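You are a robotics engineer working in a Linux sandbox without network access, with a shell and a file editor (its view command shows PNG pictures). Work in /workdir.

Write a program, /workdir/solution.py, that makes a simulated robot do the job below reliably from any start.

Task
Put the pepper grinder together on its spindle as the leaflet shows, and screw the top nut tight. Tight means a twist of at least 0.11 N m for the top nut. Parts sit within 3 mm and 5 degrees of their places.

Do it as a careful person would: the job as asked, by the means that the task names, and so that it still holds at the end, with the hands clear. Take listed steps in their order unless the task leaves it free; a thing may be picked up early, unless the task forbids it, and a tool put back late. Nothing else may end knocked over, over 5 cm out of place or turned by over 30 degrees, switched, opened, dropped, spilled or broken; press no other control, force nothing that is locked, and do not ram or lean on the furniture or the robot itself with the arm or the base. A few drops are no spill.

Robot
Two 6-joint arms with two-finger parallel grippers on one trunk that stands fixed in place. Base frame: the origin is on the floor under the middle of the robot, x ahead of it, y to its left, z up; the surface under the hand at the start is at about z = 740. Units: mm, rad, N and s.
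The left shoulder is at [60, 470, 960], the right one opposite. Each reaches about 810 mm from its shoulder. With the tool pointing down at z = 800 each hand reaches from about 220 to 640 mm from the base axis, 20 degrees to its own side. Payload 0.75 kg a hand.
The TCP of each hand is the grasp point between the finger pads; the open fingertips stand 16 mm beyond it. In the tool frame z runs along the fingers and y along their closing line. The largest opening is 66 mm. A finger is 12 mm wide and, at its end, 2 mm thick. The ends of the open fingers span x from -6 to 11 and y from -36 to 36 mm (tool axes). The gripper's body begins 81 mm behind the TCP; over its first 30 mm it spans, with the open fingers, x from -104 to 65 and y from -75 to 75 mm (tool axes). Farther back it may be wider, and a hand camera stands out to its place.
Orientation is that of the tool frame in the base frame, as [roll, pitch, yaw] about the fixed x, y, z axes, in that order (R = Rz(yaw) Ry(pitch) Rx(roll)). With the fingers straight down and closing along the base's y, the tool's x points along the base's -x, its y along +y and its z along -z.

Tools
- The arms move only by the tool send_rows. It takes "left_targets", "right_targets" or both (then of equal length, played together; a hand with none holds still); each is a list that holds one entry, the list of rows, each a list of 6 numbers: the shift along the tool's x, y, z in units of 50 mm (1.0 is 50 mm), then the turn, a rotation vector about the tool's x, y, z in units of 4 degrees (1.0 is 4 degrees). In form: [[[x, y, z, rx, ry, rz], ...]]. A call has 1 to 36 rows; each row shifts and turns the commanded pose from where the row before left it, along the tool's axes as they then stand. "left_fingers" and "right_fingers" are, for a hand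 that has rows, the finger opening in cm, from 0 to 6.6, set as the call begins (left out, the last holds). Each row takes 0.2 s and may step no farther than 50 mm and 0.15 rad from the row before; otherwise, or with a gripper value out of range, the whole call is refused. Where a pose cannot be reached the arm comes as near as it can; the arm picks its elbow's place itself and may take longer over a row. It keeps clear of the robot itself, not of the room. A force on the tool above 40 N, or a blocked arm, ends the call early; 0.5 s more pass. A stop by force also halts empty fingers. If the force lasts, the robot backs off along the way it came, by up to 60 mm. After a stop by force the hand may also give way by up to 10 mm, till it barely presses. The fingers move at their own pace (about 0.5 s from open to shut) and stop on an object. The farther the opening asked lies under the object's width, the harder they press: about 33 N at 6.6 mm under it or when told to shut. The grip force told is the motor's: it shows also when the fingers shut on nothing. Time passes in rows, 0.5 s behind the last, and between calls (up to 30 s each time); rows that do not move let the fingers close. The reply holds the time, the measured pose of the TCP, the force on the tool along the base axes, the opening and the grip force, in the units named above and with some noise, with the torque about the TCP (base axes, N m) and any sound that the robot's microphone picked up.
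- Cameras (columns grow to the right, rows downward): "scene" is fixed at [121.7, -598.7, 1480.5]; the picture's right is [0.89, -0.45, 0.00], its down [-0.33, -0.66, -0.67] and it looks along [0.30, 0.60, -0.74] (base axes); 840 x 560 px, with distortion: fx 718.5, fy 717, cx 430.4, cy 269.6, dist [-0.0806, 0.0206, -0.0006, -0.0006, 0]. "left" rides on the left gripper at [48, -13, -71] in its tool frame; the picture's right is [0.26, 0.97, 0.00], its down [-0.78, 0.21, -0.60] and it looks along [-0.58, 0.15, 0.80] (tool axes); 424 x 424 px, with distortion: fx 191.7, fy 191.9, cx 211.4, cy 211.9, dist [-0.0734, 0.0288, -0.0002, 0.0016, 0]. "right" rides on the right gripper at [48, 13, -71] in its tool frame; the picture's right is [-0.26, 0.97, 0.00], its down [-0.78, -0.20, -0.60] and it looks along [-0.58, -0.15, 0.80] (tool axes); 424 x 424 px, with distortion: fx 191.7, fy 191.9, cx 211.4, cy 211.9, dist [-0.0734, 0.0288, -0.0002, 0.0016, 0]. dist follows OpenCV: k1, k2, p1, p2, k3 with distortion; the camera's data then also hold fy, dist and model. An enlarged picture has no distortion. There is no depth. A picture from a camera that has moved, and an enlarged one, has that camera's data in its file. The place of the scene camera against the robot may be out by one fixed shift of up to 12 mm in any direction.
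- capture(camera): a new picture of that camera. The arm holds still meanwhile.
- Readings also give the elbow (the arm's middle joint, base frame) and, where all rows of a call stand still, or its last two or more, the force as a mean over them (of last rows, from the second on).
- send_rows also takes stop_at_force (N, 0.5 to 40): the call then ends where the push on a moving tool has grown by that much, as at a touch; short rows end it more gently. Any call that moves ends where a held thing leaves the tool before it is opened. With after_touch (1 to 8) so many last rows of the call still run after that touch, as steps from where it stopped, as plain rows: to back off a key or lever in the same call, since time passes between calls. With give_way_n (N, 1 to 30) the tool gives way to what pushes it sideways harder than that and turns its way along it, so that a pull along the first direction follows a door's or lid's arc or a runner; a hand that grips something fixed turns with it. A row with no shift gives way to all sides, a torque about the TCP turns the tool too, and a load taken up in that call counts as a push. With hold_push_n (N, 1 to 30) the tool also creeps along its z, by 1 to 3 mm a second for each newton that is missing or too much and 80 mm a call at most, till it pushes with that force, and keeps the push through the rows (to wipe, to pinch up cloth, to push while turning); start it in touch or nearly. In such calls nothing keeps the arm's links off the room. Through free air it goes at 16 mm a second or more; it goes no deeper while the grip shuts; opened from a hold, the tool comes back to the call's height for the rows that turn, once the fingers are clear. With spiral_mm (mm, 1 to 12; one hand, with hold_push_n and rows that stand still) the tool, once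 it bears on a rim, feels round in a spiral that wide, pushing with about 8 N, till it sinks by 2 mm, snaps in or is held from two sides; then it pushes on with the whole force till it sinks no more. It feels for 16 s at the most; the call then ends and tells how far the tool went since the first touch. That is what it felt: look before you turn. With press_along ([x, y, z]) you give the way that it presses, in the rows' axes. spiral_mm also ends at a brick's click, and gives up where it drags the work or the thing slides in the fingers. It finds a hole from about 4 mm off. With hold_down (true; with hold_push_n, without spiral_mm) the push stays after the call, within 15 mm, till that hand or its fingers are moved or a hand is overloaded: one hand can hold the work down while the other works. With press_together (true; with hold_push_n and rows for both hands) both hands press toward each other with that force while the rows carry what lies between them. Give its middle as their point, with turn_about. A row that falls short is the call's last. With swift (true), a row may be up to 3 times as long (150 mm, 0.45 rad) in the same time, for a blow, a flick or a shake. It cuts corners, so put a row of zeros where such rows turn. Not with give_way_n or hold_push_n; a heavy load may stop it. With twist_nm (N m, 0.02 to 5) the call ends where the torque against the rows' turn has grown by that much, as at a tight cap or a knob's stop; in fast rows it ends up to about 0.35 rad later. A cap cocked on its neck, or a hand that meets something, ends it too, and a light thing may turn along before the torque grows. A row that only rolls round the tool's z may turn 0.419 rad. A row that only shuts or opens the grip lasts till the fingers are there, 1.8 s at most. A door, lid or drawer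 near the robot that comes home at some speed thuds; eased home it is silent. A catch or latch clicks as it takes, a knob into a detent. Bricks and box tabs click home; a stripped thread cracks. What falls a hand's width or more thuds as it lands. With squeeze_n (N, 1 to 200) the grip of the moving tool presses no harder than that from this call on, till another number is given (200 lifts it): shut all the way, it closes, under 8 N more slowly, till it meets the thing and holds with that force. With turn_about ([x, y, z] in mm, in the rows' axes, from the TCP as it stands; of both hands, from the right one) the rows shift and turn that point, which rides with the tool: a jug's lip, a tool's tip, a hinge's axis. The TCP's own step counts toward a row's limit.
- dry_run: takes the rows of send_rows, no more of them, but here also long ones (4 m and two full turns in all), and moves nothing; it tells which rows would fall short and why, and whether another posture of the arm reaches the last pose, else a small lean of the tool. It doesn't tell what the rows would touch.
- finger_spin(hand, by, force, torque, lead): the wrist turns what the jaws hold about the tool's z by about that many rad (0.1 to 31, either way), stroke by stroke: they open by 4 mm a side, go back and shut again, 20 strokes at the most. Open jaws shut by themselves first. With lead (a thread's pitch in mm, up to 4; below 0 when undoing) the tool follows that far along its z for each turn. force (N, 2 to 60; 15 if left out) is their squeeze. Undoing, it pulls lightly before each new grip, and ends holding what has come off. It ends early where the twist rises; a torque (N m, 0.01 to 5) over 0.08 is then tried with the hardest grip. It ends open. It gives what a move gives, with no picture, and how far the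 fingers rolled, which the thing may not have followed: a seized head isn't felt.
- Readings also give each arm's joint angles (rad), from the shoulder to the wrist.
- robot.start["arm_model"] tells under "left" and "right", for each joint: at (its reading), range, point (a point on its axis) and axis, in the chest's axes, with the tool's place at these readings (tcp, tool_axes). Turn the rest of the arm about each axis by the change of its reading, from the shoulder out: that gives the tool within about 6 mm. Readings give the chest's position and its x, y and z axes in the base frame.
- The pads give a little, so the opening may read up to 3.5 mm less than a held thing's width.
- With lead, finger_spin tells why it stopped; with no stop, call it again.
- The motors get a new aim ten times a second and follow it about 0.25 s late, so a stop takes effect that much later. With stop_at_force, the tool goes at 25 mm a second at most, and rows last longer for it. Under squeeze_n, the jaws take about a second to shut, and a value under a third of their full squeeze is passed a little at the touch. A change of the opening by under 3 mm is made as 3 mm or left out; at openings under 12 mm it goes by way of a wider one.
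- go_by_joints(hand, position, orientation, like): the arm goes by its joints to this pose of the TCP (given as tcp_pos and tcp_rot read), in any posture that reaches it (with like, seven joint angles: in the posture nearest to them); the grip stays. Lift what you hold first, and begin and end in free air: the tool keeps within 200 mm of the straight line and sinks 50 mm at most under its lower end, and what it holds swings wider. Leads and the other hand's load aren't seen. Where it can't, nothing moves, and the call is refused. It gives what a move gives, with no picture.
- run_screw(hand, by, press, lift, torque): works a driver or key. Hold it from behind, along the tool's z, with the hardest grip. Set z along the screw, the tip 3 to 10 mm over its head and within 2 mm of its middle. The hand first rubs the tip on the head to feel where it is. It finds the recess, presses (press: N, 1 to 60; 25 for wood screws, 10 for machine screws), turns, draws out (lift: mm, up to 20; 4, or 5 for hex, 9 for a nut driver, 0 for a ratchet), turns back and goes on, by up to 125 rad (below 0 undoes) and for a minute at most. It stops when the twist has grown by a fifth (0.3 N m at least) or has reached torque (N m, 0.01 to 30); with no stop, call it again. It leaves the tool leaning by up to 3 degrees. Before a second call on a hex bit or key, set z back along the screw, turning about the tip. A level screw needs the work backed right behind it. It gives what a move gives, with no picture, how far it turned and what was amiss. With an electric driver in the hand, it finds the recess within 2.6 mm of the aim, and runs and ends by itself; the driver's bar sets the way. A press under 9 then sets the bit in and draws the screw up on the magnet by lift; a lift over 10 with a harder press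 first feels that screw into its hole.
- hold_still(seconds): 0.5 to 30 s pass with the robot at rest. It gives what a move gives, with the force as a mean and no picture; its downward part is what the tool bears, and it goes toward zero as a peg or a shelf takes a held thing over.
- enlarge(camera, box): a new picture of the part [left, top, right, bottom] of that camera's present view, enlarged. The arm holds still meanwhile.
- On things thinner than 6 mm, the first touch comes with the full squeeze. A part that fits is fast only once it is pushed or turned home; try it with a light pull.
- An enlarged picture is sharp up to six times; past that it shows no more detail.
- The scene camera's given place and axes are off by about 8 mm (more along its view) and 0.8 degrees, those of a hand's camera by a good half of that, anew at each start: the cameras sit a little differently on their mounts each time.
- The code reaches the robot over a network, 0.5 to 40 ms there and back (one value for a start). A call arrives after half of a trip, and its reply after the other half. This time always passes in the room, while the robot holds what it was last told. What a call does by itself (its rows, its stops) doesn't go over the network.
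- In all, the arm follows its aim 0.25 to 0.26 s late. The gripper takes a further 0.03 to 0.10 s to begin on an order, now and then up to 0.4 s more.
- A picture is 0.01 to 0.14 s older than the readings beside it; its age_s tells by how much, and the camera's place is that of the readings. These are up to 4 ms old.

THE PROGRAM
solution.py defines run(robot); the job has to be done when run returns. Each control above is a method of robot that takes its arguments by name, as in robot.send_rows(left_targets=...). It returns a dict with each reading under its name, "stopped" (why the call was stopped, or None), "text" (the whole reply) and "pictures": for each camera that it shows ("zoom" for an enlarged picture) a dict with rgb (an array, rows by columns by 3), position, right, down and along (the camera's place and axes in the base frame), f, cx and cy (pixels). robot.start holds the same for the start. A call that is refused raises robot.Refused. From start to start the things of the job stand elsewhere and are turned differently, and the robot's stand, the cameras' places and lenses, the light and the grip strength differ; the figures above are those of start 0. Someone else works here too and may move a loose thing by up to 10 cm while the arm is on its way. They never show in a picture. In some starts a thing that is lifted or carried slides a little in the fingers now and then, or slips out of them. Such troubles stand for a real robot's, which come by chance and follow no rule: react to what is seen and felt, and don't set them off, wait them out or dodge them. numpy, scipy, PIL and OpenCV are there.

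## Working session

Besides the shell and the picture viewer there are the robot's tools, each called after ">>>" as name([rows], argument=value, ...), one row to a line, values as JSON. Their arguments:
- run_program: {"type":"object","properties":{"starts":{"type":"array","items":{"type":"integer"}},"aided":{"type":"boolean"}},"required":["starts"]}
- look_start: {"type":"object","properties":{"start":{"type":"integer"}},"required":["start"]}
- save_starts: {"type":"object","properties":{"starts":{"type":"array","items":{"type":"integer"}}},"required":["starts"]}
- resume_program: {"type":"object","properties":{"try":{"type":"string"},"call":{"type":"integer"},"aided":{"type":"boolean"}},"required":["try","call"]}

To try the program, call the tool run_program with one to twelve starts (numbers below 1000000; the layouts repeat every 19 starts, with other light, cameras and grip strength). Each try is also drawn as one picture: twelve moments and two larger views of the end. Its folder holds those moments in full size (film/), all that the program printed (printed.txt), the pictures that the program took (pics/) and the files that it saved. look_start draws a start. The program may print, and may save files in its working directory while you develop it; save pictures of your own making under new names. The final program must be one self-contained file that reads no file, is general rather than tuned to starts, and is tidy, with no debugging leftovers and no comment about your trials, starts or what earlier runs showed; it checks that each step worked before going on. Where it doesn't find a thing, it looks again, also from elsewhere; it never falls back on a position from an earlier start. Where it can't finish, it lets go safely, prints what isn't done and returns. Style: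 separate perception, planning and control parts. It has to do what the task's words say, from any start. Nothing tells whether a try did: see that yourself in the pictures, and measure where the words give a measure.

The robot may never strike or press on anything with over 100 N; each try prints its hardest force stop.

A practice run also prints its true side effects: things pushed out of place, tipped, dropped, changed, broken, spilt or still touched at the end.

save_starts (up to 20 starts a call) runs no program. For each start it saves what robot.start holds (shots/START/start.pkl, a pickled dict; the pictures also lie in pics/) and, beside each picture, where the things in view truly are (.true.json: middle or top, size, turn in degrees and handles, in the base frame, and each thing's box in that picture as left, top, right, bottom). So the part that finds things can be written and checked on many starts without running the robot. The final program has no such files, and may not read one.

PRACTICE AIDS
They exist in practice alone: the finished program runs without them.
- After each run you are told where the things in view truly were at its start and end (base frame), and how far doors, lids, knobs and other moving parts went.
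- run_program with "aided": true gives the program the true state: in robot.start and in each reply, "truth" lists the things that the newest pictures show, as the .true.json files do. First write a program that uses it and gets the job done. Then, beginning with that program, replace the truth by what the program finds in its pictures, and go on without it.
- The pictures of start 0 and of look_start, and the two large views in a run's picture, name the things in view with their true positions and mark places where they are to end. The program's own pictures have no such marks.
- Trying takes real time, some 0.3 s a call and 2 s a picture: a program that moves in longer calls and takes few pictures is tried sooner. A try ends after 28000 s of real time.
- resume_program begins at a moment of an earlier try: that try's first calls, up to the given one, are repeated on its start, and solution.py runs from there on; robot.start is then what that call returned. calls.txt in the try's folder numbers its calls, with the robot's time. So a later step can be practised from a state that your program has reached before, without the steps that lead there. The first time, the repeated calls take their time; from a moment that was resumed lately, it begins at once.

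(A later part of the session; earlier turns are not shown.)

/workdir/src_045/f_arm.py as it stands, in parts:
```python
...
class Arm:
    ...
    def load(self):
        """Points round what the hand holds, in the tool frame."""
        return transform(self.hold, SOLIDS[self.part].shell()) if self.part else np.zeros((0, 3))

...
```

>>> run_program(starts=[63,64,65,66,67,68,69,70], aided=true)

```text
start 63: the program ran to its end; ended at 722 s after 714 calls; force stops 0; side effects: none; picture: runs/046_start63/film.png
truly, at the start (base frame, mm): pepper grinder foot middle [410.0, -124.0, 823.0], turned 58.0 degrees; cone burr middle [481.0, 39.0, 749.0], turned 88.0 degrees; ring burr middle [425.0, -204.0, 748.0], turned 172.0 degrees; spindle bush middle [392.0, 3.0, 752.0], turned 57.0 degrees; pepper grinder barrel middle [428.0, 124.0, 787.0], turned 63.0 degrees; spindle guide middle [313.0, -176.0, 747.0], turned -150.0 degrees; pepper grinder head middle [384.0, 265.0, 756.0], turned -160.0 degrees; brass collar middle [481.0, -112.0, 744.0], turned 150.0 degrees; top nut middle [487.0, -34.0, 750.0], turned 3.0 degrees; leaflet middle [674.0, -65.0, 873.0], turned -90.0 degrees
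truly, at the end (base frame, mm): pepper grinder foot middle [378.0, 57.0, 823.0], turned 17.0 degrees; pepper grinder barrel middle [377.0, 57.0, 801.0], turned 84.0 degrees; spindle guide middle [378.0, 57.0, 849.0], turned 148.0 degrees; pepper grinder head middle [378.0, 57.0, 873.0], turned 121.0 degrees; brass collar middle [378.0, 57.0, 893.0], turned 124.0 degrees; top nut middle [378.0, 57.0, 907.0], turned 60.0 degrees
The grinder is together and its top nut is tight.

start 64: the program ran to its end; ended at 738 s after 710 calls; force stops 0; side effects: none; picture: runs/046_start64/film.png
truly, at the start (base frame, mm): pepper grinder foot middle [414.0, -36.0, 823.0], turned 120.0 degrees; cone burr middle [489.0, 190.0, 749.0], turned 134.0 degrees; ring burr middle [316.0, 152.0, 748.0], turned 153.0 degrees; spindle bush middle [342.0, -88.0, 752.0], turned -90.0 degrees; pepper grinder barrel middle [390.0, 106.0, 787.0], turned 91.0 degrees; spindle guide middle [380.0, -157.0, 747.0], turned -102.0 degrees; pepper grinder head middle [409.0, 329.0, 756.0], turned -63.0 degrees; brass collar middle [294.0, 227.0, 744.0], turned -113.0 degrees; top nut middle [412.0, 174.0, 750.0], turned 163.0 degrees; leaflet middle [624.0, -15.0, 873.0], turned -90.0 degrees; leaflet middle [616.0, 410.0, 873.0], turned 90.0 degrees
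truly, at the end (base frame, mm): pepper grinder foot middle [358.0, 40.0, 823.0], turned -71.0 degrees; pepper grinder barrel middle [359.0, 40.0, 801.0], turned 112.0 degrees; spindle guide middle [358.0, 40.0, 849.0], turned -32.0 degrees; pepper grinder head middle [358.0, 40.0, 873.0], turned -43.0 degrees; brass collar middle [358.0, 40.0, 893.0], turned 177.0 degrees; top nut middle [358.0, 40.0, 907.0], turned -70.0 degrees; leaflet middle [616.0, 410.0, 873.0], turned 90.0 degrees
The grinder is together and its top nut is tight.

start 65: the program ran to its end; ended at 801 s after 768 calls; force stops 0; side effects: none; picture: runs/046_start65/film.png
truly, at the start (base frame, mm): pepper grinder foot middle [479.0, -49.0, 823.0], turned -157.0 degrees; cone burr middle [585.0, 183.0, 749.0], turned -98.0 degrees; ring burr middle [395.0, -37.0, 748.0], turned -1.0 degrees; spindle bush middle [360.0, 209.0, 752.0], turned 137.0 degrees; pepper grinder barrel middle [490.0, 92.0, 787.0], turned -8.0 degrees; spindle guide middle [581.0, 28.0, 747.0], turned -109.0 degrees; pepper grinder head middle [490.0, 226.0, 756.0], turned 40.0 degrees; brass collar middle [486.0, -237.0, 744.0], turned 26.0 degrees; top nut middle [454.0, -126.0, 750.0], turned -88.0 degrees; leaflet middle [724.0, -65.0, 873.0], turned -90.0 degrees
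truly, at the end (base frame, mm): pepper grinder foot middle [405.0, 87.0, 823.0], turned 174.0 degrees; pepper grinder barrel middle [406.0, 87.0, 801.0], turned 51.0 degrees; spindle guide middle [406.0, 87.0, 849.0], turned -152.0 degrees; pepper grinder head middle [405.0, 87.0, 873.0], turned 67.0 degrees; brass collar middle [405.0, 87.0, 893.0], turned 124.0 degrees; top nut middle [405.0, 87.0, 907.0], turned 16.0 degrees
Setback: the fingers did not get hold of the top nut
The grinder is together and its top nut is tight.

start 66: the program ran to its end; ended at 678 s after 682 calls; force stops 0; side effects: none; picture: runs/046_start66/film.png
truly, at the start (base frame, mm): pepper grinder foot middle [511.0, -172.0, 823.0], turned -173.0 degrees; cone burr middle [530.0, -29.0, 749.0], turned 23.0 degrees; ring burr middle [405.0, 94.0, 748.0], turned 121.0 degrees; spindle bush middle [417.0, 28.0, 752.0], turned -90.0 degrees; pepper grinder barrel middle [490.0, 49.0, 787.0], turned -141.0 degrees; spindle guide middle [390.0, -242.0, 747.0], turned 31.0 degrees; pepper grinder head middle [549.0, 176.0, 756.0], turned -153.0 degrees; brass collar middle [490.0, -255.0, 744.0], turned -111.0 degrees; top nut middle [450.0, -75.0, 750.0], turned 41.0 degrees; leaflet middle [716.0, 260.0, 873.0], turned 90.0 degrees; leaflet middle [724.0, -165.0, 873.0], turned -90.0 degrees
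truly, at the end (base frame, mm): pepper grinder foot middle [387.0, -133.0, 823.0], turned 151.0 degrees; pepper grinder barrel middle [388.0, -132.0, 801.0], turned 167.0 degrees; spindle guide middle [388.0, -133.0, 849.0], turned -34.0 degrees; pepper grinder head middle [388.0, -133.0, 873.0], turned -150.0 degrees; brass collar middle [388.0, -133.0, 893.0], turned -50.0 degrees; top nut middle [387.0, -133.0, 907.0], turned 9.0 degrees
The grinder is together and its top nut is tight.

start 67: the program ran to its end; ended at 710 s after 690 calls; force stops 0; side effects: none; picture: runs/046_start67/film.png
truly, at the start (base frame, mm): pepper grinder foot middle [380.0, 135.0, 823.0], turned 50.0 degrees; cone burr middle [409.0, 30.0, 749.0], turned -81.0 degrees; ring burr middle [331.0, -215.0, 748.0], turned 85.0 degrees; spindle bush middle [478.0, 43.0, 752.0], turned 119.0 degrees; pepper grinder barrel middle [449.0, 274.0, 787.0], turned 95.0 degrees; spindle guide middle [428.0, -217.0, 747.0], turned 142.0 degrees; pepper grinder head middle [476.0, -102.0, 756.0], turned -128.0 degrees; brass collar middle [394.0, -126.0, 744.0], turned -149.0 degrees; top nut middle [329.0, -76.0, 750.0], turned 103.0 degrees; leaflet middle [674.0, -115.0, 873.0], turned -90.0 degrees
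truly, at the end (base frame, mm): pepper grinder foot middle [381.0, 136.0, 823.0], turned 45.0 degrees; pepper grinder barrel middle [382.0, 136.0, 801.0], turned 82.0 degrees; spindle guide middle [381.0, 136.0, 849.0], turned -125.0 degrees; pepper grinder head middle [380.0, 136.0, 873.0], turned -61.0 degrees; brass collar middle [380.0, 136.0, 893.0], turned 168.0 degrees; top nut middle [381.0, 136.0, 907.0], turned 61.0 degrees
The grinder is together and its top nut is tight.

start 68: the program ran to its end; ended at 699 s after 689 calls; force stops 0; side effects: none; picture: runs/046_start68/film.png
truly, at the start (base frame, mm): pepper grinder foot middle [429.0, 18.0, 823.0], turned 94.0 degrees; cone burr middle [354.0, 116.0, 749.0], turned -3.0 degrees; ring burr middle [331.0, -205.0, 748.0], turned -64.0 degrees; spindle bush middle [438.0, 168.0, 752.0], turned 38.0 degrees; pepper grinder barrel middle [416.0, 239.0, 787.0], turned 176.0 degrees; spindle guide middle [453.0, -69.0, 747.0], turned -119.0 degrees; pepper grinder head middle [524.0, 306.0, 756.0], turned 79.0 degrees; brass collar middle [489.0, 154.0, 744.0], turned -25.0 degrees; top nut middle [461.0, 93.0, 750.0], turned -100.0 degrees
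truly, at the end (base frame, mm): pepper grinder foot middle [377.0, 40.0, 823.0], turned 51.0 degrees; pepper grinder barrel middle [377.0, 40.0, 801.0], turned -164.0 degrees; spindle guide middle [377.0, 40.0, 849.0], turned -128.0 degrees; pepper grinder head middle [377.0, 40.0, 873.0], turned -22.0 degrees; brass collar middle [377.0, 40.0, 893.0], turned -5.0 degrees; top nut middle [377.0, 40.0, 907.0], turned 90.0 degrees
Setback: the ring burr is not where it was
The grinder is together and its top nut is tight.

start 69: the program ran to its end; ended at 707 s after 643 calls; force stops 0; side effects: none; picture: runs/046_start69/film.png
truly, at the start (base frame, mm): pepper grinder foot middle [310.0, 104.0, 823.0], turned 166.0 degrees; cone burr middle [264.0, -336.0, 749.0], turned 45.0 degrees; ring burr middle [306.0, 24.0, 748.0], turned -128.0 degrees; spindle bush middle [286.0, -44.0, 752.0], turned -12.0 degrees; pepper grinder barrel middle [292.0, 226.0, 787.0], turned -23.0 degrees; spindle guide middle [417.0, -290.0, 747.0], turned -62.0 degrees; pepper grinder head middle [403.0, -19.0, 756.0], turned -15.0 degrees; brass collar middle [384.0, -174.0, 744.0], turned -33.0 degrees; top nut middle [307.0, -163.0, 750.0], turned 102.0 degrees; leaflet middle [574.0, -165.0, 873.0], turned -90.0 degrees; leaflet middle [566.0, 260.0, 873.0], turned 90.0 degrees
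truly, at the end (base frame, mm): pepper grinder foot middle [312.0, 103.0, 823.0], turned 162.0 degrees; pepper grinder barrel middle [311.0, 103.0, 801.0], turned -62.0 degrees; spindle guide middle [312.0, 103.0, 849.0], turned 38.0 degrees; pepper grinder head middle [312.0, 103.0, 873.0], turned 16.0 degrees; brass collar middle [312.0, 103.0, 893.0], turned 50.0 degrees; top nut middle [312.0, 103.0, 907.0], turned 4.0 degrees; leaflet middle [566.0, 260.0, 873.0], turned 90.0 degrees
Setback: the cone burr is not where it was
The grinder is together and its top nut is tight.

start 70: the program ran to its end; ended at 652 s after 661 calls; force stops 0; side effects: none; picture: runs/046_start70/film.png
truly, at the start (base frame, mm): pepper grinder foot middle [346.0, -307.0, 823.0], turned -32.0 degrees; cone burr middle [486.0, -128.0, 749.0], turned -48.0 degrees; ring burr middle [496.0, -284.0, 748.0], turned -79.0 degrees; spindle bush middle [364.0, 77.0, 752.0], turned 85.0 degrees; pepper grinder barrel middle [347.0, -139.0, 787.0], turned 155.0 degrees; spindle guide middle [504.0, -54.0, 747.0], turned 4.0 degrees; pepper grinder head middle [471.0, 124.0, 756.0], turned 179.0 degrees; brass collar middle [534.0, -229.0, 744.0], turned 173.0 degrees; top nut middle [469.0, -217.0, 750.0], turned -51.0 degrees; leaflet middle [674.0, -165.0, 873.0], turned -90.0 degrees
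truly, at the end (base frame, mm): pepper grinder foot middle [378.0, -43.0, 823.0], turned -23.0 degrees; pepper grinder barrel middle [378.0, -42.0, 801.0], turned 109.0 degrees; spindle guide middle [378.0, -42.0, 849.0], turned 16.0 degrees; pepper grinder head middle [378.0, -43.0, 873.0], turned 113.0 degrees; brass collar middle [378.0, -43.0, 893.0], turned -163.0 degrees; top nut middle [378.0, -43.0, 907.0], turned -49.0 degrees
The grinder is together and its top nut is tight.
```

```bash
cd /workdir && cat > dev/t_tight.py <<'E'
import pickle,glob,sys,numpy as np
from scipy.spatial.transform import Rotation as R
np.set_printoptions(precision=2,suppress=True,linewidth=220)
for f in sorted(glob.glob('/workdir/runs/0*/log.pkl')):
    run=f.split('/')[-2]
    if run[:3]<sys.argv[1]: continue
    L=pickle.load(open(f,'rb'))['log']; strokes=[];cur=None;T={}
    for l in L:
        for t in l['r'].get('truth',[]) or []: T[t['name']]=t
        if l['tag']=='stroke' and l['name']=='send_rows':
            s='left' if 'left_targets' in l['kw'] else 'right'; r=l['r']
            z=R.from_euler('xyz',r[s+'_tcp_rot']).as_matrix()[:,2]
            if cur is None: cur=[]; strokes.append(cur)
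            cur.append((-z@r[s+'_torque'],'hold_push_n' in l['kw'],(T['top nut']['yaw']-T['pepper grinder foot']['yaw'])%360,T['pepper grinder foot']['yaw']))
        else: cur=None
    if not strokes: continue
    free=[x[0] for s in strokes[:-2] for x in s if not x[1]]
    last=np.array(strokes[-1])
    print(run,len(strokes),'free mean %.3f sd %.3f'%(np.mean(free),np.std(free)),'last',last[-5:,0],'rel',last[-5:,2].astype(int),'foot',last[-3:,3].astype(int))
E
python3 dev/t_tight.py 043
```

```text
(no output)
```

```bash
cd /workdir && ls runs/046_start63; python3 - <<'E'
import pickle,collections
L=pickle.load(open('/workdir/runs/046_start63/log.pkl','rb'))['log']
print(collections.Counter(l['tag'] for l in L))
E
```

```text
calls.txt
film
film.png
log.pkl
out.txt
pics
printed.txt
snap_140.pkl
snap_159.pkl
snap_205.pkl
snap_254.pkl
snap_299.pkl
snap_356.pkl
snap_399.pkl
snap_439.pkl
snap_482.pkl
snap_540.pkl
solution.py
Counter({'survey': 140, 'settle': 98, 'roll_to': 74, 'enter': 68, 'sight_tip': 45, 'lower': 42, 'measure_hold': 37, 'go': 36, 'take': 34, 'let_go': 34, 'pick': 30, 'sight_nut': 18, 'look_at': 12, '': 9, 'tighten': 9, 'set_down': 8, 'locate_threaded': 8, 'steady': 6, 'withdraw': 3, 'pass_ring': 2, 'bear_down': 1})
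```

```bash
cd /workdir && sed -i "s/if l\['tag'\]=='stroke' and l\['name'\]=='send_rows':/if l['tag']=='roll_to' and min(l['r']['left_opening'],l['r']['right_opening'])<25:/" dev/t_tight.py && python3 dev/t_tight.py 043
```

```text
043_start40 8 free mean 0.030 sd 0.022 last [0.04 0.1  0.15 0.23 0.31] rel [143 128 114  99  88] foot [-151 -151 -151]
043_start41 9 free mean 0.030 sd 0.022 last [0.13 0.18 0.23] rel [162 146 130] foot [38 37 37]
043_start42 8 free mean 0.038 sd 0.030 last [0.08 0.12 0.14 0.22 0.28] rel [ 48  31  22  12 358] foot [174 174 174]
043_start43 8 free mean 0.022 sd 0.019 last [0.1  0.2  0.1  0.18 0.28] rel [334 317 310 310 297] foot [51 51 50]
043_start44 8 free mean 0.034 sd 0.024 last [0.05 0.07 0.11 0.19 0.24] rel [92 74 58 41 28] foot [22 22 21]
043_start45 8 free mean 0.036 sd 0.018 last [0.02 0.07 0.11 0.21 0.28] rel [ 48  31  14 359 345] foot [128 128 128]
043_start46 8 free mean 0.037 sd 0.027 last [0.13 0.21 0.15 0.21 0.36] rel [86 70 70 59 52] foot [-122 -123 -130]
043_start47 8 free mean 0.034 sd 0.032 last [0.08 0.18 0.03 0.24 0.34] rel [260 244 240 232 220] foot [-167 -168 -170]
044_start48 8 free mean 0.041 sd 0.034 last [0.01 0.03 0.14 0.19 0.23] rel [75 58 41 24  8] foot [47 47 47]
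044_start49 10 free mean 0.030 sd 0.021 last [0.2  0.18 0.12 0.26 0.33] rel [47 36 35 28 20] foot [-8 -8 -8]
044_start50 8 free mean 0.033 sd 0.029 last [0.07 0.13 0.12 0.19 0.27] rel [151 134 121 110  97] foot [163 163 163]
044_start51 8 free mean 0.035 sd 0.021 last [0.06 0.11 0.06 0.21 0.22] rel [ 27  11 358 347 343] foot [-56 -56 -56]
044_start52 9 free mean 0.029 sd 0.020 last [0.05 0.06 0.11 0.2  0.26] rel [ 21   4 347 331 318] foot [114 114 114]
044_start54 8 free mean 0.026 sd 0.015 last [0.04 0.06 0.13 0.22 0.28] rel [307 290 273 257 241] foot [113 113 112]
044_start55 8 free mean 0.035 sd 0.021 last [0.16 0.22 0.01 0.25 0.18] rel [52 36 32 32 31] foot [151 150 150]
045_start53 8 free mean 0.020 sd 0.035 last [0.06 0.07 0.12 0.24 0.27] rel [316 298 281 265 259] foot [-58 -58 -58]
045_start56 8 free mean 0.034 sd 0.022 last [0.05 0.09 0.16 0.23 0.27] rel [286 269 252 236 222] foot [-50 -50 -50]
045_start57 8 free mean 0.034 sd 0.020 last [0.1  0.13 0.13 0.18 0.22] rel [155 138 126 125 111] foot [47 47 47]
045_start58 8 free mean 0.042 sd 0.025 last [0.05 0.08 0.12 0.2  0.33] rel [258 242 231 217 205] foot [65 65 65]
045_start59 8 free mean 0.031 sd 0.026 last [0.04 0.09 0.12 0.16 0.26] rel [228 212 195 179 165] foot [161 161 161]
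045_start60 8 free mean 0.034 sd 0.020 last [0.11 0.14 0.14 0.24 0.26] rel [168 154 147 133 122] foot [148 148 147]
045_start61 8 free mean 0.026 sd 0.021 last [0.06 0.13 0.14 0.19 0.28] rel [ 42  26  24  10 357] foot [178 178 178]
045_start62 8 free mean 0.033 sd 0.018 last [0.05 0.07 0.16 0.22 0.23] rel [  4 347 330 315 301] foot [54 53 53]
046_start63 8 free mean 0.031 sd 0.017 last [0.07 0.07 0.19 0.19 0.2 ] rel [75 62 59 46 43] foot [17 17 17]
046_start64 9 free mean 0.038 sd 0.022 last [0.03 0.06 0.11 0.24 0.27] rel [68 51 34 18  1] foot [-71 -71 -71]
046_start65 9 free mean 0.017 sd 0.028 last [0.17 0.08 0.23 0.33] rel [224 224 215 202] foot [174 174 174]
046_start66 8 free mean 0.011 sd 0.034 last [-0.01  0.06  0.1   0.24  0.24] rel [270 254 237 222 218] foot [151 151 151]
046_start67 8 free mean 0.048 sd 0.030 last [0.09 0.11 0.07 0.15 0.27] rel [81 64 48 31 16] foot [45 45 45]
046_start68 8 free mean 0.022 sd 0.017 last [0.09 0.09 0.12 0.22 0.22] rel [85 68 57 44 39] foot [51 51 51]
046_start69 8 free mean 0.043 sd 0.022 last [0.04 0.04 0.12 0.13 0.27] rel [264 247 232 216 202] foot [162 162 162]
046_start70 8 free mean 0.042 sd 0.021 last [0.07 0.07 0.05 0.21 0.18] rel [ 23  10   0 345 334] foot [-18 -18 -23]
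```

>>> run_program(starts=[71,72,73,74,75,76,77,78], aided=true)

```text
start 71: the program ran to its end; ended at 682 s after 632 calls; force stops 0; side effects: none; picture: runs/047_start71/film.png
truly, at the start (base frame, mm): pepper grinder foot middle [463.0, 100.0, 823.0], turned 67.0 degrees; cone burr middle [470.0, 367.0, 749.0], turned 43.0 degrees; ring burr middle [290.0, -25.0, 748.0], turned -84.0 degrees; spindle bush middle [278.0, 182.0, 752.0], turned -63.0 degrees; pepper grinder barrel middle [429.0, 291.0, 787.0], turned 97.0 degrees; spindle guide middle [423.0, -53.0, 747.0], turned 159.0 degrees; pepper grinder head middle [337.0, 120.0, 756.0], turned -110.0 degrees; brass collar middle [321.0, -178.0, 744.0], turned -96.0 degrees; top nut middle [271.0, 80.0, 750.0], turned -159.0 degrees; leaflet middle [616.0, 410.0, 873.0], turned 90.0 degrees; leaflet middle [624.0, -15.0, 873.0], turned -90.0 degrees
truly, at the end (base frame, mm): pepper grinder foot middle [369.0, 26.0, 823.0], turned 42.0 degrees; pepper grinder barrel middle [368.0, 27.0, 801.0], turned 113.0 degrees; spindle guide middle [368.0, 26.0, 849.0], turned 136.0 degrees; pepper grinder head middle [369.0, 26.0, 873.0], turned -40.0 degrees; brass collar middle [369.0, 26.0, 893.0], turned -9.0 degrees; top nut middle [369.0, 26.0, 907.0], turned -82.0 degrees; leaflet middle [616.0, 410.0, 873.0], turned 90.0 degrees
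The grinder is together and its top nut is tight.

start 72: the program ran to its end; ended at 773 s after 733 calls; force stops 0; side effects: none; picture: runs/047_start72/film.png
truly, at the start (base frame, mm): pepper grinder foot middle [370.0, -146.0, 823.0], turned -6.0 degrees; cone burr middle [327.0, 167.0, 749.0], turned -135.0 degrees; ring burr middle [511.0, -186.0, 748.0], turned 136.0 degrees; spindle bush middle [457.0, 250.0, 752.0], turned -142.0 degrees; pepper grinder barrel middle [431.0, 32.0, 787.0], turned -170.0 degrees; spindle guide middle [360.0, -32.0, 747.0], turned 179.0 degrees; pepper grinder head middle [336.0, 46.0, 756.0], turned -54.0 degrees; brass collar middle [299.0, -32.0, 744.0], turned -138.0 degrees; top nut middle [506.0, 49.0, 750.0], turned -28.0 degrees; leaflet middle [674.0, -15.0, 873.0], turned -90.0 degrees
truly, at the end (base frame, mm): pepper grinder foot middle [364.0, -152.0, 823.0], turned -5.0 degrees; pepper grinder barrel middle [364.0, -153.0, 801.0], turned -149.0 degrees; spindle guide middle [364.0, -152.0, 849.0], turned -42.0 degrees; pepper grinder head middle [364.0, -153.0, 873.0], turned -93.0 degrees; brass collar middle [364.0, -153.0, 893.0], turned -83.0 degrees; top nut middle [364.0, -152.0, 907.0], turned -119.0 degrees
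Setback: the spindle guide hangs over its seat
Setback: the top nut sits askew in the fingers
The grinder is together and its top nut is tight.

start 73: the program ran to its end; ended at 790 s after 718 calls; force stops 0; side effects: none; picture: runs/047_start73/film.png
truly, at the start (base frame, mm): pepper grinder foot middle [303.0, 270.0, 823.0], turned 146.0 degrees; cone burr middle [380.0, -62.0, 749.0], turned -6.0 degrees; ring burr middle [477.0, 55.0, 748.0], turned 173.0 degrees; spindle bush middle [409.0, 73.0, 752.0], turned 159.0 degrees; pepper grinder barrel middle [396.0, 182.0, 787.0], turned -135.0 degrees; spindle guide middle [359.0, -179.0, 747.0], turned -2.0 degrees; pepper grinder head middle [288.0, -16.0, 756.0], turned -135.0 degrees; brass collar middle [416.0, -105.0, 744.0], turned -147.0 degrees; top nut middle [287.0, -92.0, 750.0], turned -60.0 degrees; leaflet middle [616.0, 360.0, 873.0], turned 90.0 degrees; leaflet middle [624.0, -65.0, 873.0], turned -90.0 degrees
truly, at the end (base frame, mm): pepper grinder foot middle [365.0, 14.0, 823.0], turned 103.0 degrees; pepper grinder barrel middle [366.0, 13.0, 801.0], turned -103.0 degrees; spindle guide middle [365.0, 13.0, 849.0], turned -42.0 degrees; pepper grinder head middle [365.0, 13.0, 873.0], turned -48.0 degrees; brass collar middle [365.0, 13.0, 893.0], turned -166.0 degrees; top nut middle [365.0, 14.0, 907.0], turned 9.0 degrees; leaflet middle [616.0, 360.0, 873.0], turned 90.0 degrees
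The grinder is together and its top nut is tight.

start 74: the program ran to its end; ended at 841 s after 761 calls; force stops 0; side effects: none; picture: runs/047_start74/film.png
truly, at the start (base frame, mm): pepper grinder foot middle [290.0, 213.0, 823.0], turned 167.0 degrees; cone burr middle [304.0, 131.0, 749.0], turned -37.0 degrees; ring burr middle [398.0, -45.0, 748.0], turned -9.0 degrees; spindle bush middle [361.0, 338.0, 752.0], turned -144.0 degrees; pepper grinder barrel middle [416.0, 276.0, 787.0], turned 61.0 degrees; spindle guide middle [467.0, 50.0, 747.0], turned -142.0 degrees; pepper grinder head middle [281.0, 387.0, 756.0], turned -29.0 degrees; brass collar middle [409.0, 177.0, 744.0], turned -88.0 degrees; top nut middle [393.0, -147.0, 750.0], turned -167.0 degrees; leaflet middle [624.0, 35.0, 873.0], turned -90.0 degrees; leaflet middle [616.0, 460.0, 873.0], turned 90.0 degrees
truly, at the end (base frame, mm): pepper grinder foot middle [318.0, 7.0, 823.0], turned 60.0 degrees; pepper grinder barrel middle [319.0, 6.0, 801.0], turned -19.0 degrees; spindle guide middle [318.0, 6.0, 849.0], turned -168.0 degrees; pepper grinder head middle [318.0, 6.0, 873.0], turned 43.0 degrees; brass collar middle [318.0, 6.0, 893.0], turned -178.0 degrees; top nut middle [318.0, 7.0, 907.0], turned 45.0 degrees; leaflet middle [646.0, 460.0, 874.0], turned 94.0 degrees
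Setback: the top nut is not seen in the fingers
Setback: the right hand was stopped on its way
Setback: the top nut slipped out of the fingers
Setback: the top nut is not where it was
The grinder is together and its top nut is tight.

start 75: the program ran to its end; ended at 689 s after 638 calls; force stops 0; side effects: none; picture: runs/047_start75/film.png
truly, at the start (base frame, mm): pepper grinder foot middle [300.0, 93.0, 823.0], turned -21.0 degrees; cone burr middle [328.0, 310.0, 749.0], turned -52.0 degrees; ring burr middle [302.0, 12.0, 748.0], turned 130.0 degrees; spindle bush middle [431.0, -73.0, 752.0], turned 82.0 degrees; pepper grinder barrel middle [381.0, 111.0, 787.0], turned -89.0 degrees; spindle guide middle [445.0, -143.0, 747.0], turned 28.0 degrees; pepper grinder head middle [415.0, 33.0, 756.0], turned 21.0 degrees; brass collar middle [300.0, -153.0, 744.0], turned 48.0 degrees; top nut middle [269.0, -220.0, 750.0], turned -138.0 degrees; leaflet middle [624.0, -65.0, 873.0], turned -90.0 degrees; leaflet middle [616.0, 360.0, 873.0], turned 90.0 degrees
truly, at the end (base frame, mm): pepper grinder foot middle [368.0, -34.0, 823.0], turned -84.0 degrees; pepper grinder barrel middle [368.0, -33.0, 801.0], turned -69.0 degrees; spindle guide middle [368.0, -34.0, 849.0], turned 7.0 degrees; pepper grinder head middle [368.0, -33.0, 873.0], turned 56.0 degrees; brass collar middle [368.0, -33.0, 893.0], turned 145.0 degrees; top nut middle [368.0, -34.0, 907.0], turned 160.0 degrees; leaflet middle [616.0, 360.0, 873.0], turned 90.0 degrees
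The grinder is together and its top nut is tight.

start 76: the program ran to its end; ended at 965 s after 904 calls; force stops 0; side effects: none; picture: runs/047_start76/film.png
truly, at the start (base frame, mm): pepper grinder foot middle [365.0, -232.0, 823.0], turned 71.0 degrees; cone burr middle [375.0, 82.0, 749.0], turned -31.0 degrees; ring burr middle [383.0, 151.0, 748.0], turned 47.0 degrees; spindle bush middle [439.0, 180.0, 752.0], turned -103.0 degrees; pepper grinder barrel middle [354.0, -19.0, 787.0], turned 121.0 degrees; spindle guide middle [459.0, -281.0, 747.0], turned -118.0 degrees; pepper grinder head middle [455.0, -135.0, 756.0], turned -163.0 degrees; brass collar middle [534.0, 24.0, 744.0], turned -46.0 degrees; top nut middle [462.0, -17.0, 750.0], turned 127.0 degrees; leaflet middle [666.0, 260.0, 873.0], turned 90.0 degrees; leaflet middle [674.0, -165.0, 873.0], turned -90.0 degrees
truly, at the end (base frame, mm): pepper grinder foot middle [447.0, 105.0, 823.0], turned 28.0 degrees; pepper grinder barrel middle [447.0, 104.0, 801.0], turned 140.0 degrees; spindle guide middle [446.0, 104.0, 849.0], turned -144.0 degrees; pepper grinder head middle [446.0, 105.0, 873.0], turned 166.0 degrees; brass collar middle [446.0, 104.0, 893.0], turned 55.0 degrees; top nut middle [447.0, 105.0, 907.0], turned -164.0 degrees
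Setback: the brass collar did not go onto the spindle
Setback: the top nut sits askew in the fingers
The grinder is together and its top nut is tight.

start 77: the program ran to its end; ended at 768 s after 691 calls; force stops 0; side effects: none; picture: runs/047_start77/film.png
truly, at the start (base frame, mm): pepper grinder foot middle [432.0, -123.0, 823.0], turned 78.0 degrees; cone burr middle [454.0, 38.0, 749.0], turned -13.0 degrees; ring burr middle [349.0, 104.0, 748.0], turned 73.0 degrees; spindle bush middle [338.0, 22.0, 752.0], turned 64.0 degrees; pepper grinder barrel middle [424.0, 141.0, 787.0], turned 17.0 degrees; spindle guide middle [276.0, -190.0, 747.0], turned -118.0 degrees; pepper grinder head middle [367.0, 280.0, 756.0], turned -107.0 degrees; brass collar middle [475.0, -243.0, 744.0], turned 159.0 degrees; top nut middle [382.0, -19.0, 750.0], turned 21.0 degrees; leaflet middle [624.0, -65.0, 873.0], turned -90.0 degrees; leaflet middle [616.0, 360.0, 873.0], turned 90.0 degrees
truly, at the end (base frame, mm): pepper grinder foot middle [389.0, -94.0, 823.0], turned 67.0 degrees; pepper grinder barrel middle [389.0, -93.0, 801.0], turned 36.0 degrees; spindle guide middle [389.0, -94.0, 849.0], turned 160.0 degrees; pepper grinder head middle [389.0, -94.0, 873.0], turned -73.0 degrees; brass collar middle [389.0, -94.0, 893.0], turned -80.0 degrees; top nut middle [389.0, -94.0, 907.0], turned -29.0 degrees; leaflet middle [616.0, 360.0, 873.0], turned 90.0 degrees
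Setback: the right hand was stopped on its way
Setback: the brass collar slipped out of the fingers
The grinder is together and its top nut is tight.

start 78: the program ran to its end; ended at 828 s after 789 calls; force stops 0; side effects: none; picture: runs/047_start78/film.png
truly, at the start (base frame, mm): pepper grinder foot middle [340.0, 161.0, 823.0], turned -146.0 degrees; cone burr middle [486.0, 37.0, 749.0], turned -58.0 degrees; ring burr middle [481.0, -183.0, 748.0], turned 147.0 degrees; spindle bush middle [462.0, 176.0, 752.0], turned -172.0 degrees; pepper grinder barrel middle [448.0, 416.0, 787.0], turned 173.0 degrees; spindle guide middle [392.0, -183.0, 747.0], turned -133.0 degrees; pepper grinder head middle [497.0, 320.0, 756.0], turned 5.0 degrees; brass collar middle [535.0, -28.0, 744.0], turned -61.0 degrees; top nut middle [532.0, 136.0, 750.0], turned 123.0 degrees; leaflet middle [674.0, -15.0, 873.0], turned -90.0 degrees; leaflet middle [666.0, 410.0, 873.0], turned 90.0 degrees
truly, at the end (base frame, mm): pepper grinder foot middle [380.0, 89.0, 823.0], turned -151.0 degrees; pepper grinder barrel middle [380.0, 89.0, 801.0], turned 175.0 degrees; spindle guide middle [380.0, 90.0, 849.0], turned -174.0 degrees; pepper grinder head middle [380.0, 89.0, 873.0], turned 2.0 degrees; brass collar middle [380.0, 89.0, 893.0], turned -60.0 degrees; top nut middle [380.0, 89.0, 907.0], turned 124.0 degrees
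Setback: the foot has slid down in the fingers
Setback: the spindle guide hangs over its seat
Setback: the brass collar slipped out of the fingers
The grinder is together and its top nut is tight.
```

```bash
cd /workdir && python3 - <<'E'
import pickle
D=pickle.load(open('runs/047_start74/log.pkl','rb')); last={}
for i,l in enumerate(D['log']):
    for t in l['r'].get('truth',[]) or []:
        if t['name']=='leaflet':
            k=t['centre'][1]>200; s=(tuple(t['centre']),t['yaw'],t['tilt'])
            if s!=last.get(k): print(i+1,l['name'],l['tag'],s)
            last[k]=s
E
grep -E "PRINT|STOPPED|SHORT|CAND|FOUND|RIGHTING|MAKEROOM|SETDOWN|PICKED|heard|survey" runs/047_start74/out.txt | cut -c1-230
```

```text
1 send_rows survey ((624.0, 35.0, 873.0), -90.0, 0)
1 send_rows survey ((616.0, 460.0, 873.0), 90.0, 0)
128 send_rows go ((662.0, 466.0, 888.0), 91.0, 11)
132 send_rows go ((646.0, 460.0, 874.0), 94.0, 1)
1       l survey rows 2 [ 303.4  480.2 1044.9] miss [ 3.4  0.2 -0.1] [-0.2 -0.2 -0. ] F [ 8. -0.  3.] op 66.0
2       l survey rows 3 [ 281.7  451.2 1049.6] miss [ 1.7  1.2 -0.4] [ 0.  -0.1  0.1] F [9. 0. 4.] op 66.0
3       r survey rows 3 [ 302.6  -17.9 1040. ] miss [ 2.6  2.1 -5. ] [-0.2 -0.1  0.2] F [11. 22.  6.] op 66.0
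4       r survey rows 12 [ 281.4 -450.8 1047. ] miss [ 1.4 -0.8 -3. ] [ 1.  -0.1 -0. ] F [8. 1. 3.] op 66.0
5       l survey rows 6 [ 336.5  332.6 1027.6] miss [-3.5  2.6 -2.4] [0.4 0.5 0.2] F [-6.  4. -3.] op 66.0
12       l survey rows 17 [ 418.65  301.01 1034.82] miss [-1.35  1.01 -0.18] [0.3 0.2 0.4] F [-11.   5.  -5.] op 66.0
20       l survey rows 12 [ 418.91  200.76 1035.62] miss [-1.09  0.76  0.62] [0.3 0.1 0.4] F [-10.   8.  -6.] op 66.0
31       l survey rows 20 [ 389.91    2.58 1025.87] miss [-0.09  2.58 -4.13] [1.  0.3 0.2] F [-10.  15.  -6.] op 66.0
36       l survey rows 9 [ 381.89   97.48 1019.22] miss [  1.89  -2.52 -10.78] [ 1.4  0.5 -0. ] F [ 10. -14.   2.] op 66.0
43       l survey rows 8 [ 318.51   89.37 1027.59] miss [-1.49 -0.63 -2.41] [ 0.7 -0.5 -0.2] F [-6.  8. -3.] op 66.0
54       l survey rows 13 [ 338.86   79.44 1026.57] miss [-1.14 -0.56 -3.43] [ 0.9 -0.2 -0.2] F [-1.  1.  1.] op 66.0
63       l survey rows 21 [329.26 147.68 963.91] miss [-0.74 -2.32 -6.09] [1.3 0.1 0.2] F [  5. -10.   0.] op 66.0
71       l survey rows 2 [ 329.96  148.78 1027.85] miss [ -0.04  -1.22 -12.15] [ 1.9  0.2 -0. ] F [-1. -0. -8.] op 66.0
72       l survey rows 10 [ 276.86  447.48 1047.75] miss [-3.14 -2.52 -2.25] [ 0.1 -0.  -0.3] F [-4. -1. -7.] op 66.0
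73       r survey rows 6 [ 336.7 -333.5 1028.6] miss [-3.3 -3.5 -1.4] [ 0.6  0.3 -0.1] F [-7. -4. -2.] op 66.0
78       r survey rows 17 [ 417.45 -303.1  1035.87] miss [-2.55 -3.1   0.87] [ 0.9  0.1 -0.4] F [-8. -3. -4.] op 66.0
84       r survey rows 12 [ 418.99 -201.58 1036.19] miss [-1.01 -1.58  1.19] [ 0.5  0.2 -0.3] F [-12. -10.  -6.] op 66.0
89       r survey rows 20 [ 389.03   -3.44 1033.55] miss [-0.97 -3.44  3.55] [0.1 0.1 0.1] F [-10. -14.  -4.] op 66.0
98       r survey rows 9 [ 381.85  -99.98 1025.07] miss [ 1.85  0.02 -4.93] [-0.2  0.3  0.1] F [ 8. 12.  1.] op 66.0
102       r survey rows 8 [ 318.36  -92.04 1033.25] miss [-1.64 -2.04  3.25] [ 0.5 -0.3  0.5] F [-3. -4. -1.] op 66.0
108       r survey rows 13 [ 338.8   -80.44 1032.82] miss [-1.2  -0.44  2.82] [ 0.5 -0.2  0.4] F [ -8. -10.  -4.] op 66.0
113       r survey rows 21 [ 330.16 -149.68  967.45] miss [ 0.16  0.32 -2.55] [-0.1  0.4 -0. ] F [ 6. 11. -0.] op 66.0
121       r survey rows 2 [ 328.75 -152.87 1032.45] miss [-1.25 -2.87 -7.55] [-0.6  0.4  0.2] F [-0.  2. -6.] op 66.0
122       r survey rows 10 [ 281.05 -453.87 1046.45] miss [ 1.05 -3.87 -3.55] [ 1.2 -0.2  0.3] F [ 3.  0. -1.] op 66.0
122 survey {'guide': array([468.,  55.]), 'collar': array([408., 182.]), 'barrel': array([414., 280.]), 'foot': array([289., 216.]), 'ring': array([400., -40.]), 'cone': array([304., 134.]), 'head': array([278., 390.]), 'nut': arr
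126   CAND bush 0.37 [678. 417. 748.] lean 90 head 113; ([361.0, 338.0, 752.0], 0)
130   CAND bush ([361.0, 338.0, 752.0], 0)
136   CAND bush 0.49 [ 511. -191.  748.] lean 90 head 17; 0.48 [213. 178. 748.] lean 90 head 110; 0.45 [ 517. -197.  752.] lean 0 head 0; 0.42 [ 478. -199.  752.] lean 0 head -0; ([361.0, 338.0, 752.0], 0)
142   CAND bush 0.75 [359. 342. 752.] lean 0 head -0; 0.46 [309. 347. 748.] lean 90 head -13; 0.45 [318. 327. 748.] lean 90 head 170; 0.38 [336. 387. 748.] lean 90 head 169; 0.38 [325. 392. 752.] lean 0 head 0; ([361.0, 338.0, 752
142 FOUND bush [  0.    -0.     1.   358.56 342.23 740.  ] ([361.0, 338.0, 752.0], 0)
152 PICKED foot left tilt 10 yaw -50 grip at [ 0.77 -0.   -0.2 ] axis [-0.16  0.   -0.99] ([285.0, 220.0, 850.0], 1)
152 SETDOWN foot left tilt 9 yaw -60 bank 0 at [321.   4. 865.] lean 0
175 PICKED cone left tilt 30 yaw -120 grip at [ 1.61 -0.1  15.12] axis [-0.5   0.   -0.87] ([303.0, 133.0, 779.0], 2)
224 PICKED ring right tilt 30 yaw 100 grip at [ 2.93  0.31 12.83] axis [-0.5   0.   -0.86] ([395.0, -49.0, 773.0], 1)
268 PICKED bush left tilt 35 yaw -110 grip at [ 2.08  0.04 10.9 ] axis [-0.58  0.   -0.82] ([362.0, 337.0, 787.0], 1)
317 PICKED barrel left tilt 20 yaw 20 grip at [ 2.29 -0.02  4.19] axis [-0.34 -0.01 -0.94] ([409.0, 280.0, 815.0], 2)
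376 PICKED guide left tilt 20 yaw -40 grip at [ 0.95  0.14 13.3 ] axis [-0.32 -0.   -0.95] ([461.0, 55.0, 765.0], 1)
437 PICKED head left tilt 20 yaw -130 grip at [ 1.38 -0.22 10.21] axis [-0.33 -0.   -0.94] ([275.0, 389.0, 791.0], 1)
484 PICKED collar left tilt 20 yaw 20 grip at [ 1.84  0.04 16.34] axis [-0.34  0.   -0.94] ([407.0, 178.0, 773.0], 1)
533 PRINT Setback: the top nut is not seen in the fingers
533 SETDOWN nut right tilt 0 yaw 20 bank -0 at [ 396. -142.  761.] lean 0
534    STOPPED send_rows stopped in row 1 (right hand): the held thing left the tool; the commanded pose is now the measured one
534 PRINT Setback: the right hand was stopped on its way
534 PRINT Setback: the top nut slipped out of the fingers
539   CAND nut 0.71 [ 397. -160.  750.] lean 0 head 0; ([393.0, -166.0, 750.0], 0)
539 FOUND nut [   0.      0.      1.    396.66 -160.35  740.  ] ([393.0, -166.0, 750.0], 0)
542 PRINT Setback: the top nut is not where it was
547   CAND nut 0.69 [ 488. -119.  750.] lean 0 head -0; ([484.0, -125.0, 750.0], 0)
547 FOUND nut [   0.     -0.      1.    488.2  -118.63  740.  ] ([484.0, -125.0, 750.0], 0)
563 PICKED nut right tilt 0 yaw 40 grip at [ 0.67  0.43 13.27] axis [ 0. -0. -1.] ([478.0, -130.0, 771.0], 2)
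761 PRINT The grinder is together and its top nut is tight.
```

```bash
cd /workdir && awk '/PICKED collar/{c++} c==1' runs/047_start76/out.txt | grep -v "true (" | head -90 | cut -c1-150
```

```text
440 PICKED collar right tilt 35 yaw 50 grip at [-1.35  0.34 17.15] axis [-0.57 -0.01 -0.82] ([533.0, 25.0, 765.0], 1)
441       r go rows 14 [480.56  65.89 934.82] miss [ -0.76  -2.6  -13.53] [-1.1  0.6 -0.1] F [-13. -18.  -3.] op 17.4
443     locate measure_hold collar 0.84 [485.78  75.18 919.48] d [ 0.18  0.19 -0.13] tilt 0.2
443     hold [-1.49  0.29 17.4 ] [-34.24  -0.82]
444     locate sight_tip head 0.64 [451.4   97.31 873.58] d [-0.52 -0.63  0.58] tilt 0.1
445     locate sight_tip tip 0.78 [451.61  96.76 907.68] d [ 0.19 -0.59  0.1 ] tilt 0.1
446       r go rows 7 [437.66  91.97 926.46] miss [  2.04  -1.77 -22.03] [-1.8  1.3 -0.3] F [16. 20.  3.] op 17.4
448     locate measure_hold collar 0.87 [442.75 100.65 911.46] d [-0.12 -0.19  0.42] tilt 2.8
448     hold [-1.46  0.31 16.89] [-31.53  -0.09]
449     locate sight_tip head 0.64 [451.84  97.12 874.04] d [ 0.43 -0.24  0.46] tilt 0.1
449     locate sight_tip tip 0.82 [451.54  97.39 908.22] d [-0.31  0.25  0.18] tilt 0.1
449   TIP [451.79  97.48 907.67] ([450.0, 100.0, 823.0], 0)
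450       r enter rows 6 [447.66  87.26 926.67] miss [  0.66  -1.35 -10.13] [-0.7  0.2 -0.4] F [10. 14.  7.] op 17.4
451       r settle rows 5 [445.69  88.4  926.54] miss [-1.31 -0.2  -2.26] [-0.3  0.6  0. ] F [12. 18.  8.] op 17.4
452       r settle rows 5 [446.93  88.06 923.09] miss [-0.07 -0.55 -5.71] [-0.4  0.2 -0.1] F [10. 13.  2.] op 17.4
453       r settle rows 5 [446.53  88.37 923.21] miss [-0.47 -0.24 -5.59] [-0.5  0.1  0.3] F [10. 16.  2.] op 17.4
454       r settle rows 5 [446.25  87.86 920.2 ] miss [-0.74 -0.75 -8.6 ] [-0.5  0.3 -0.1] F [16. 23.  1.] op 17.4
455       r settle rows 5 [446.48  88.59 931.3 ] miss [-0.51 -0.01  2.5 ] [-0.2  0.1  0.1] F [10. 16.  3.] op 17.4
456       r settle rows 5 [447.33  88.86 927.68] miss [ 0.34  0.25 -1.12] [-0.1 -0.  -0. ] F [13. 17.  1.] op 17.4
458     locate measure_hold collar 0.83 [451.79  98.16 912.8 ] d [0.14 0.26 0.24] tilt 4.3
458     hold [-1.74  0.32 16.78] [-27.19  -0.03]
459       r settle rows 5 [445.97  87.02 940.47] miss [-1.48 -2.32 11.17] [ 0.9 -0.5 -0.1] F [2. 2. 3.] op 17.4
460       r settle rows 5 [442.96  82.16 911.01] miss [ -4.48  -7.18 -18.29] [-2.4  1.6 -0.1] F [1. 2. 9.] op 17.4
461       r settle rows 5 [443.83  83.44 911.19] miss [ -3.62  -5.9  -18.11] [-1.9  1.3 -0.1] F [-4. -9. -0.] op 17.4
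462       r settle rows 5 [445.67  86.32 923.73] miss [-1.77 -3.02 -5.57] [-0.6  0.4  0.2] F [ -6. -11.   2.] op 17.4
463       r settle rows 5 [445.71  86.22 923.92] miss [-1.74 -3.12 -5.38] [-0.5  0.3  0.1] F [ -8. -12.   0.] op 17.4
464       r settle rows 5 [446.16  86.82 929.8 ] miss [-1.29 -2.52  0.5 ] [-0.3 -0.   0.2] F [0. 0. 3.] op 17.4
465       r settle rows 5 [445.67  86.6  922.9 ] miss [-1.78 -2.74 -6.4 ] [-0.3  0.2 -0.5] F [ -8. -12.  -1.] op 17.4
466       r settle rows 5 [443.81  86.24 923.16] miss [-3.64 -3.1  -6.14] [-0.5  0.8 -0.1] F [0. 0. 4.] op 17.4
466   ENTER collar False
467       r  rows 4 [440.34  82.01 921.53] miss [ -4.26  -4.47 -23.78] [-1.7  1.3  0.1] F [10. 14. -2.] op 17.4
468       r  rows 4 [437.24  77.18 942.43] miss [-3.78 -5.11 -8.07] [-0.5  0.4  0.2] F [-0. -2. -4.] op 17.4
469       r  rows 2 [436.11  75.5  948.01] miss [ -2.39  -3.32 -11.34] [-0.8  0.6 -0.4] F [14. 20. -1.] op 17.4
470       r  rows 1 [435.47  74.61 951.11] miss [ -2.28  -3.13 -12.59] [-1.4  0.9 -0.1] F [13. 19.  0.] op 17.4
471       r go rows 7 [469.42  48.73 932.87] miss [ -2.31  -2.85 -15.78] [-1.2  0.9 -0.2] F [ -8. -10.  -3.] op 17.4
473     locate measure_hold collar 0.32 [472.14  56.42 920.95] d [-1.38 -0.15  4.12] tilt 0.3
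473     locate measure_hold collar 0.49 [474.77  58.6  919.02] d [-0.15  0.01  0.44] tilt 5.5
473     locate measure_hold collar 0.48 [474.94  58.87 918.79] d [-0.31 -0.19  0.58] tilt 4.4
473     locate measure_hold collar 0.43 [476.49  60.35 918.53] d [ 1.52  1.47 -0.05] tilt 1.9
473     hold [-3.91  0.2  15.69] [ 9.47 -1.96]
474     locate sight_tip head 0.67 [451.59  97.63 873.42] d [-0.19  0.15  0.42] tilt 0.0
475     locate sight_tip tip 0.82 [451.9   97.12 907.69] d [ 0.31 -0.52  0.27] tilt 0.0
476       r go rows 19 [359.56 -27.79 929.7 ] miss [ -0.19  -1.52 -20.94] [-1.9  1.   0. ] F [ 5.  7. -2.] op 17.4
478     locate measure_hold collar 0.50 [360.11 -27.52 912.33] d [-0.07 -0.1   0.31] tilt 2.2
478     locate measure_hold collar 0.74 [359.9  -27.68 912.91] d [-0.47  0.27  1.  ] tilt 1.7
478     locate measure_hold collar 0.74 [359.91 -27.68 912.9 ] d [-0.38  0.15  1.14] tilt 4.0
478     locate measure_hold collar 0.73 [359.92 -27.68 912.87] d [-0.54  0.06  1.44] tilt 8.8
478     hold [-3.21  0.34 14.91] [15.65  0.3 ]
479     locate sight_tip head 0.65 [450.83  97.47 873.73] d [-0.76 -0.18  0.31] tilt 0.2
480     locate sight_tip tip 0.84 [450.71  96.82 907.94] d [-0.16 -0.68  0.21] tilt 0.0
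480   TIP [452.19  98.44 906.79] ([450.0, 100.0, 823.0], 0)
481       r enter rows 6 [364.63 -31.47 892.32] miss [ -88.38 -130.5   -45.19] [-0.9  0.6 -0.1] F [3. 4. 1.] op 17.4
482       r settle rows 5 [359.33 -36.78 871.79] miss [ -93.69 -135.82  -57.73] [-4.   2.7  0. ] F [ 6.  8. -0.] op 17.4
483       r settle rows 5 [364.81 -27.22 902.36] miss [ -88.21 -126.26  -27.15] [ 0.6 -0.2  0.1] F [ -7. -12.   0.] op 17.4
484       r settle rows 5 [364.52 -27.83 898.39] miss [ -88.49 -126.86  -31.12] [ 0.1  0.1 -0.3] F [1. 2. 3.] op 17.4
485       r settle rows 5 [364.15 -28.57 894.1 ] miss [ -88.86 -127.6   -35.41] [-0.1  0.2 -0.2] F [ -6. -10.  -1.] op 17.4
486       r settle rows 5 [364.94 -30.07 891.2 ] miss [ -88.07 -129.11  -38.31] [-0.6  0.4 -0.1] F [5. 8. 1.] op 17.4
487       r settle rows 5 [364.65 -30.68 894.31] miss [ -88.36 -129.72  -35.2 ] [-0.7  0.4 -0.2] F [-1.  0.  0.] op 17.4
488       r settle rows 5 [365.46 -29.6  892.99] miss [ -87.55 -128.63  -36.52] [-0.4  0.2 -0. ] F [-7. -9. -2.] op 17.4
489       r settle rows 5 [366.41 -28.45 898.86] miss [ -86.61 -127.48  -30.65] [ 0.1 -0.1 -0.1] F [1. 2. 2.] op 17.4
489   ENTER collar False
490       r  rows 4 [362.63 -33.56 902.83] miss [ -3.46  -5.09 -14.86] [-1.1  0.8 -0. ] F [11. 17. -2.] op 17.4
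491       r  rows 4 [359.93 -37.36 919.75] miss [ -4.11  -5.98 -11.55] [-1.2  0.9 -0. ] F [ 4.  7. -5.] op 17.4
492       r  rows 4 [356.42 -40.96 944.24] miss [-4.17 -4.71 -0.38] [-0.   0.2 -0.3] F [-2. -3. -4.] op 17.4
493       r  rows 2 [355.75 -41.99 952.53] miss [-1.57 -1.94 -1.32] [-0.1  0.1 -0. ] F [ 3.  4. -3.] op 17.4
494       r go rows 14 [346.57 -44.96 930.42] miss [ -1.29  -2.76 -19.37] [-2.1  1.4 -0.2] F [ 9. 14.  1.] op 17.4
496     locate measure_hold collar 0.69 [345.29 -45.84 913.71] d [0.01 0.   0.03] tilt 0.0
496     hold [-3.21  0.34 14.89] [15.68  0.33]
497     locate sight_tip head 0.64 [450.75  97.58 873.93] d [-1.44 -0.86  0.93] tilt 0.1
498     locate sight_tip tip 0.82 [450.91  97.31 907.76] d [ 0.16 -0.28 -0.17] tilt 0.1
499       r go rows 14 [346.29 -43.97 933.9 ] miss [ -0.84  -1.8  -16.8 ] [-1.8  1.2 -0. ] F [ 2.  2. -2.] op 17.4
501     locate measure_hold collar 0.69 [344.95 -44.83 917.13] d [ 0.    0.   -0.01] tilt 0.1
501     hold [-3.22  0.34 14.9 ] [15.66  0.27]
502     locate sight_tip head 0.67 [450.83  97.74 873.63] d [ 0.08  0.15 -0.3 ] tilt 0.2
503     locate sight_tip tip 0.85 [450.87  97.34 907.75] d [-0.01 -0.43  0.12] tilt 0.0
503   TIP [450.89  97.33 907.75] ([450.0, 100.0, 823.0], 0)
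504       r enter rows 6 [361.96 -30.1  896.22] miss [ -89.45 -127.52  -42.25] [-1.2  0.9  0.1] F [-2. -3.  4.] op 17.4
505       r settle rows 5 [366.37 -26.89 895.86] miss [ -85.04 -124.31  -34.61] [ 0.2 -0.1  0. ] F [-2. -3.  0.] op 17.4
506       r settle rows 5 [365.17 -28.9  892.78] miss [ -86.25 -126.32  -37.69] [-0.4  0.1 -0.1] F [-6. -9. -1.] op 17.4
507       r settle rows 5 [365.58 -28.82 895.87] miss [ -85.83 -126.24  -34.59] [-0.2 -0.  -0.2] F [5. 8. 1.] op 17.4
508       r settle rows 5 [365.57 -28.91 896.87] miss [ -85.84 -126.33  -33.6 ] [-0.1 -0.1 -0.2] F [-2. -3. -0.] op 17.4
509       r settle rows 5 [365.73 -28.96 901.26] miss [ -85.69 -126.38  -29.2 ] [-0.1 -0.1 -0.2] F [-6. -9.  1.] op 17.4
510       r settle rows 5 [366.21 -27.74 892.57] miss [ -85.2  -125.16  -37.9 ] [-0.1 -0.  -0.2] F [5. 7. 0.] op 17.4
511       r settle rows 5 [364.15 -29.66 890.52] miss [ -87.27 -127.08  -39.94] [-0.6  0.6 -0.1] F [ 3.  4. -1.] op 17.4
512       r settle rows 5 [364.45 -29.39 902.58] miss [ -86.96 -126.81  -27.88] [ 0.3  0.  -0.1] F [-2. -2.  3.] op 17.4
512   ENTER collar False
513       r  rows 4 [361.24 -33.65 905.55] miss [ -4.28  -5.71 -17.09] [-1.6  1.1 -0.1] F [10. 14. -2.] op 17.4
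514       r  rows 4 [358.69 -37.32 922.84] miss [ -3.89  -5.55 -11.19] [-0.9  0.6  0. ] F [ 8. 13. -3.] op 17.4
515       r  rows 4 [355.14 -41.25 942.88] miss [ -6.14  -7.84 -10.9 ] [-1.8  1.6  0. ] F [ 0.  0. -5.] op 17.4
516       r  rows 2 [354.08 -42.89 955.05] miss [-2.37 -3.25 -1.82] [-0.6  0.3 -0.2] F [-1. -2. -5.] op 17.4
```

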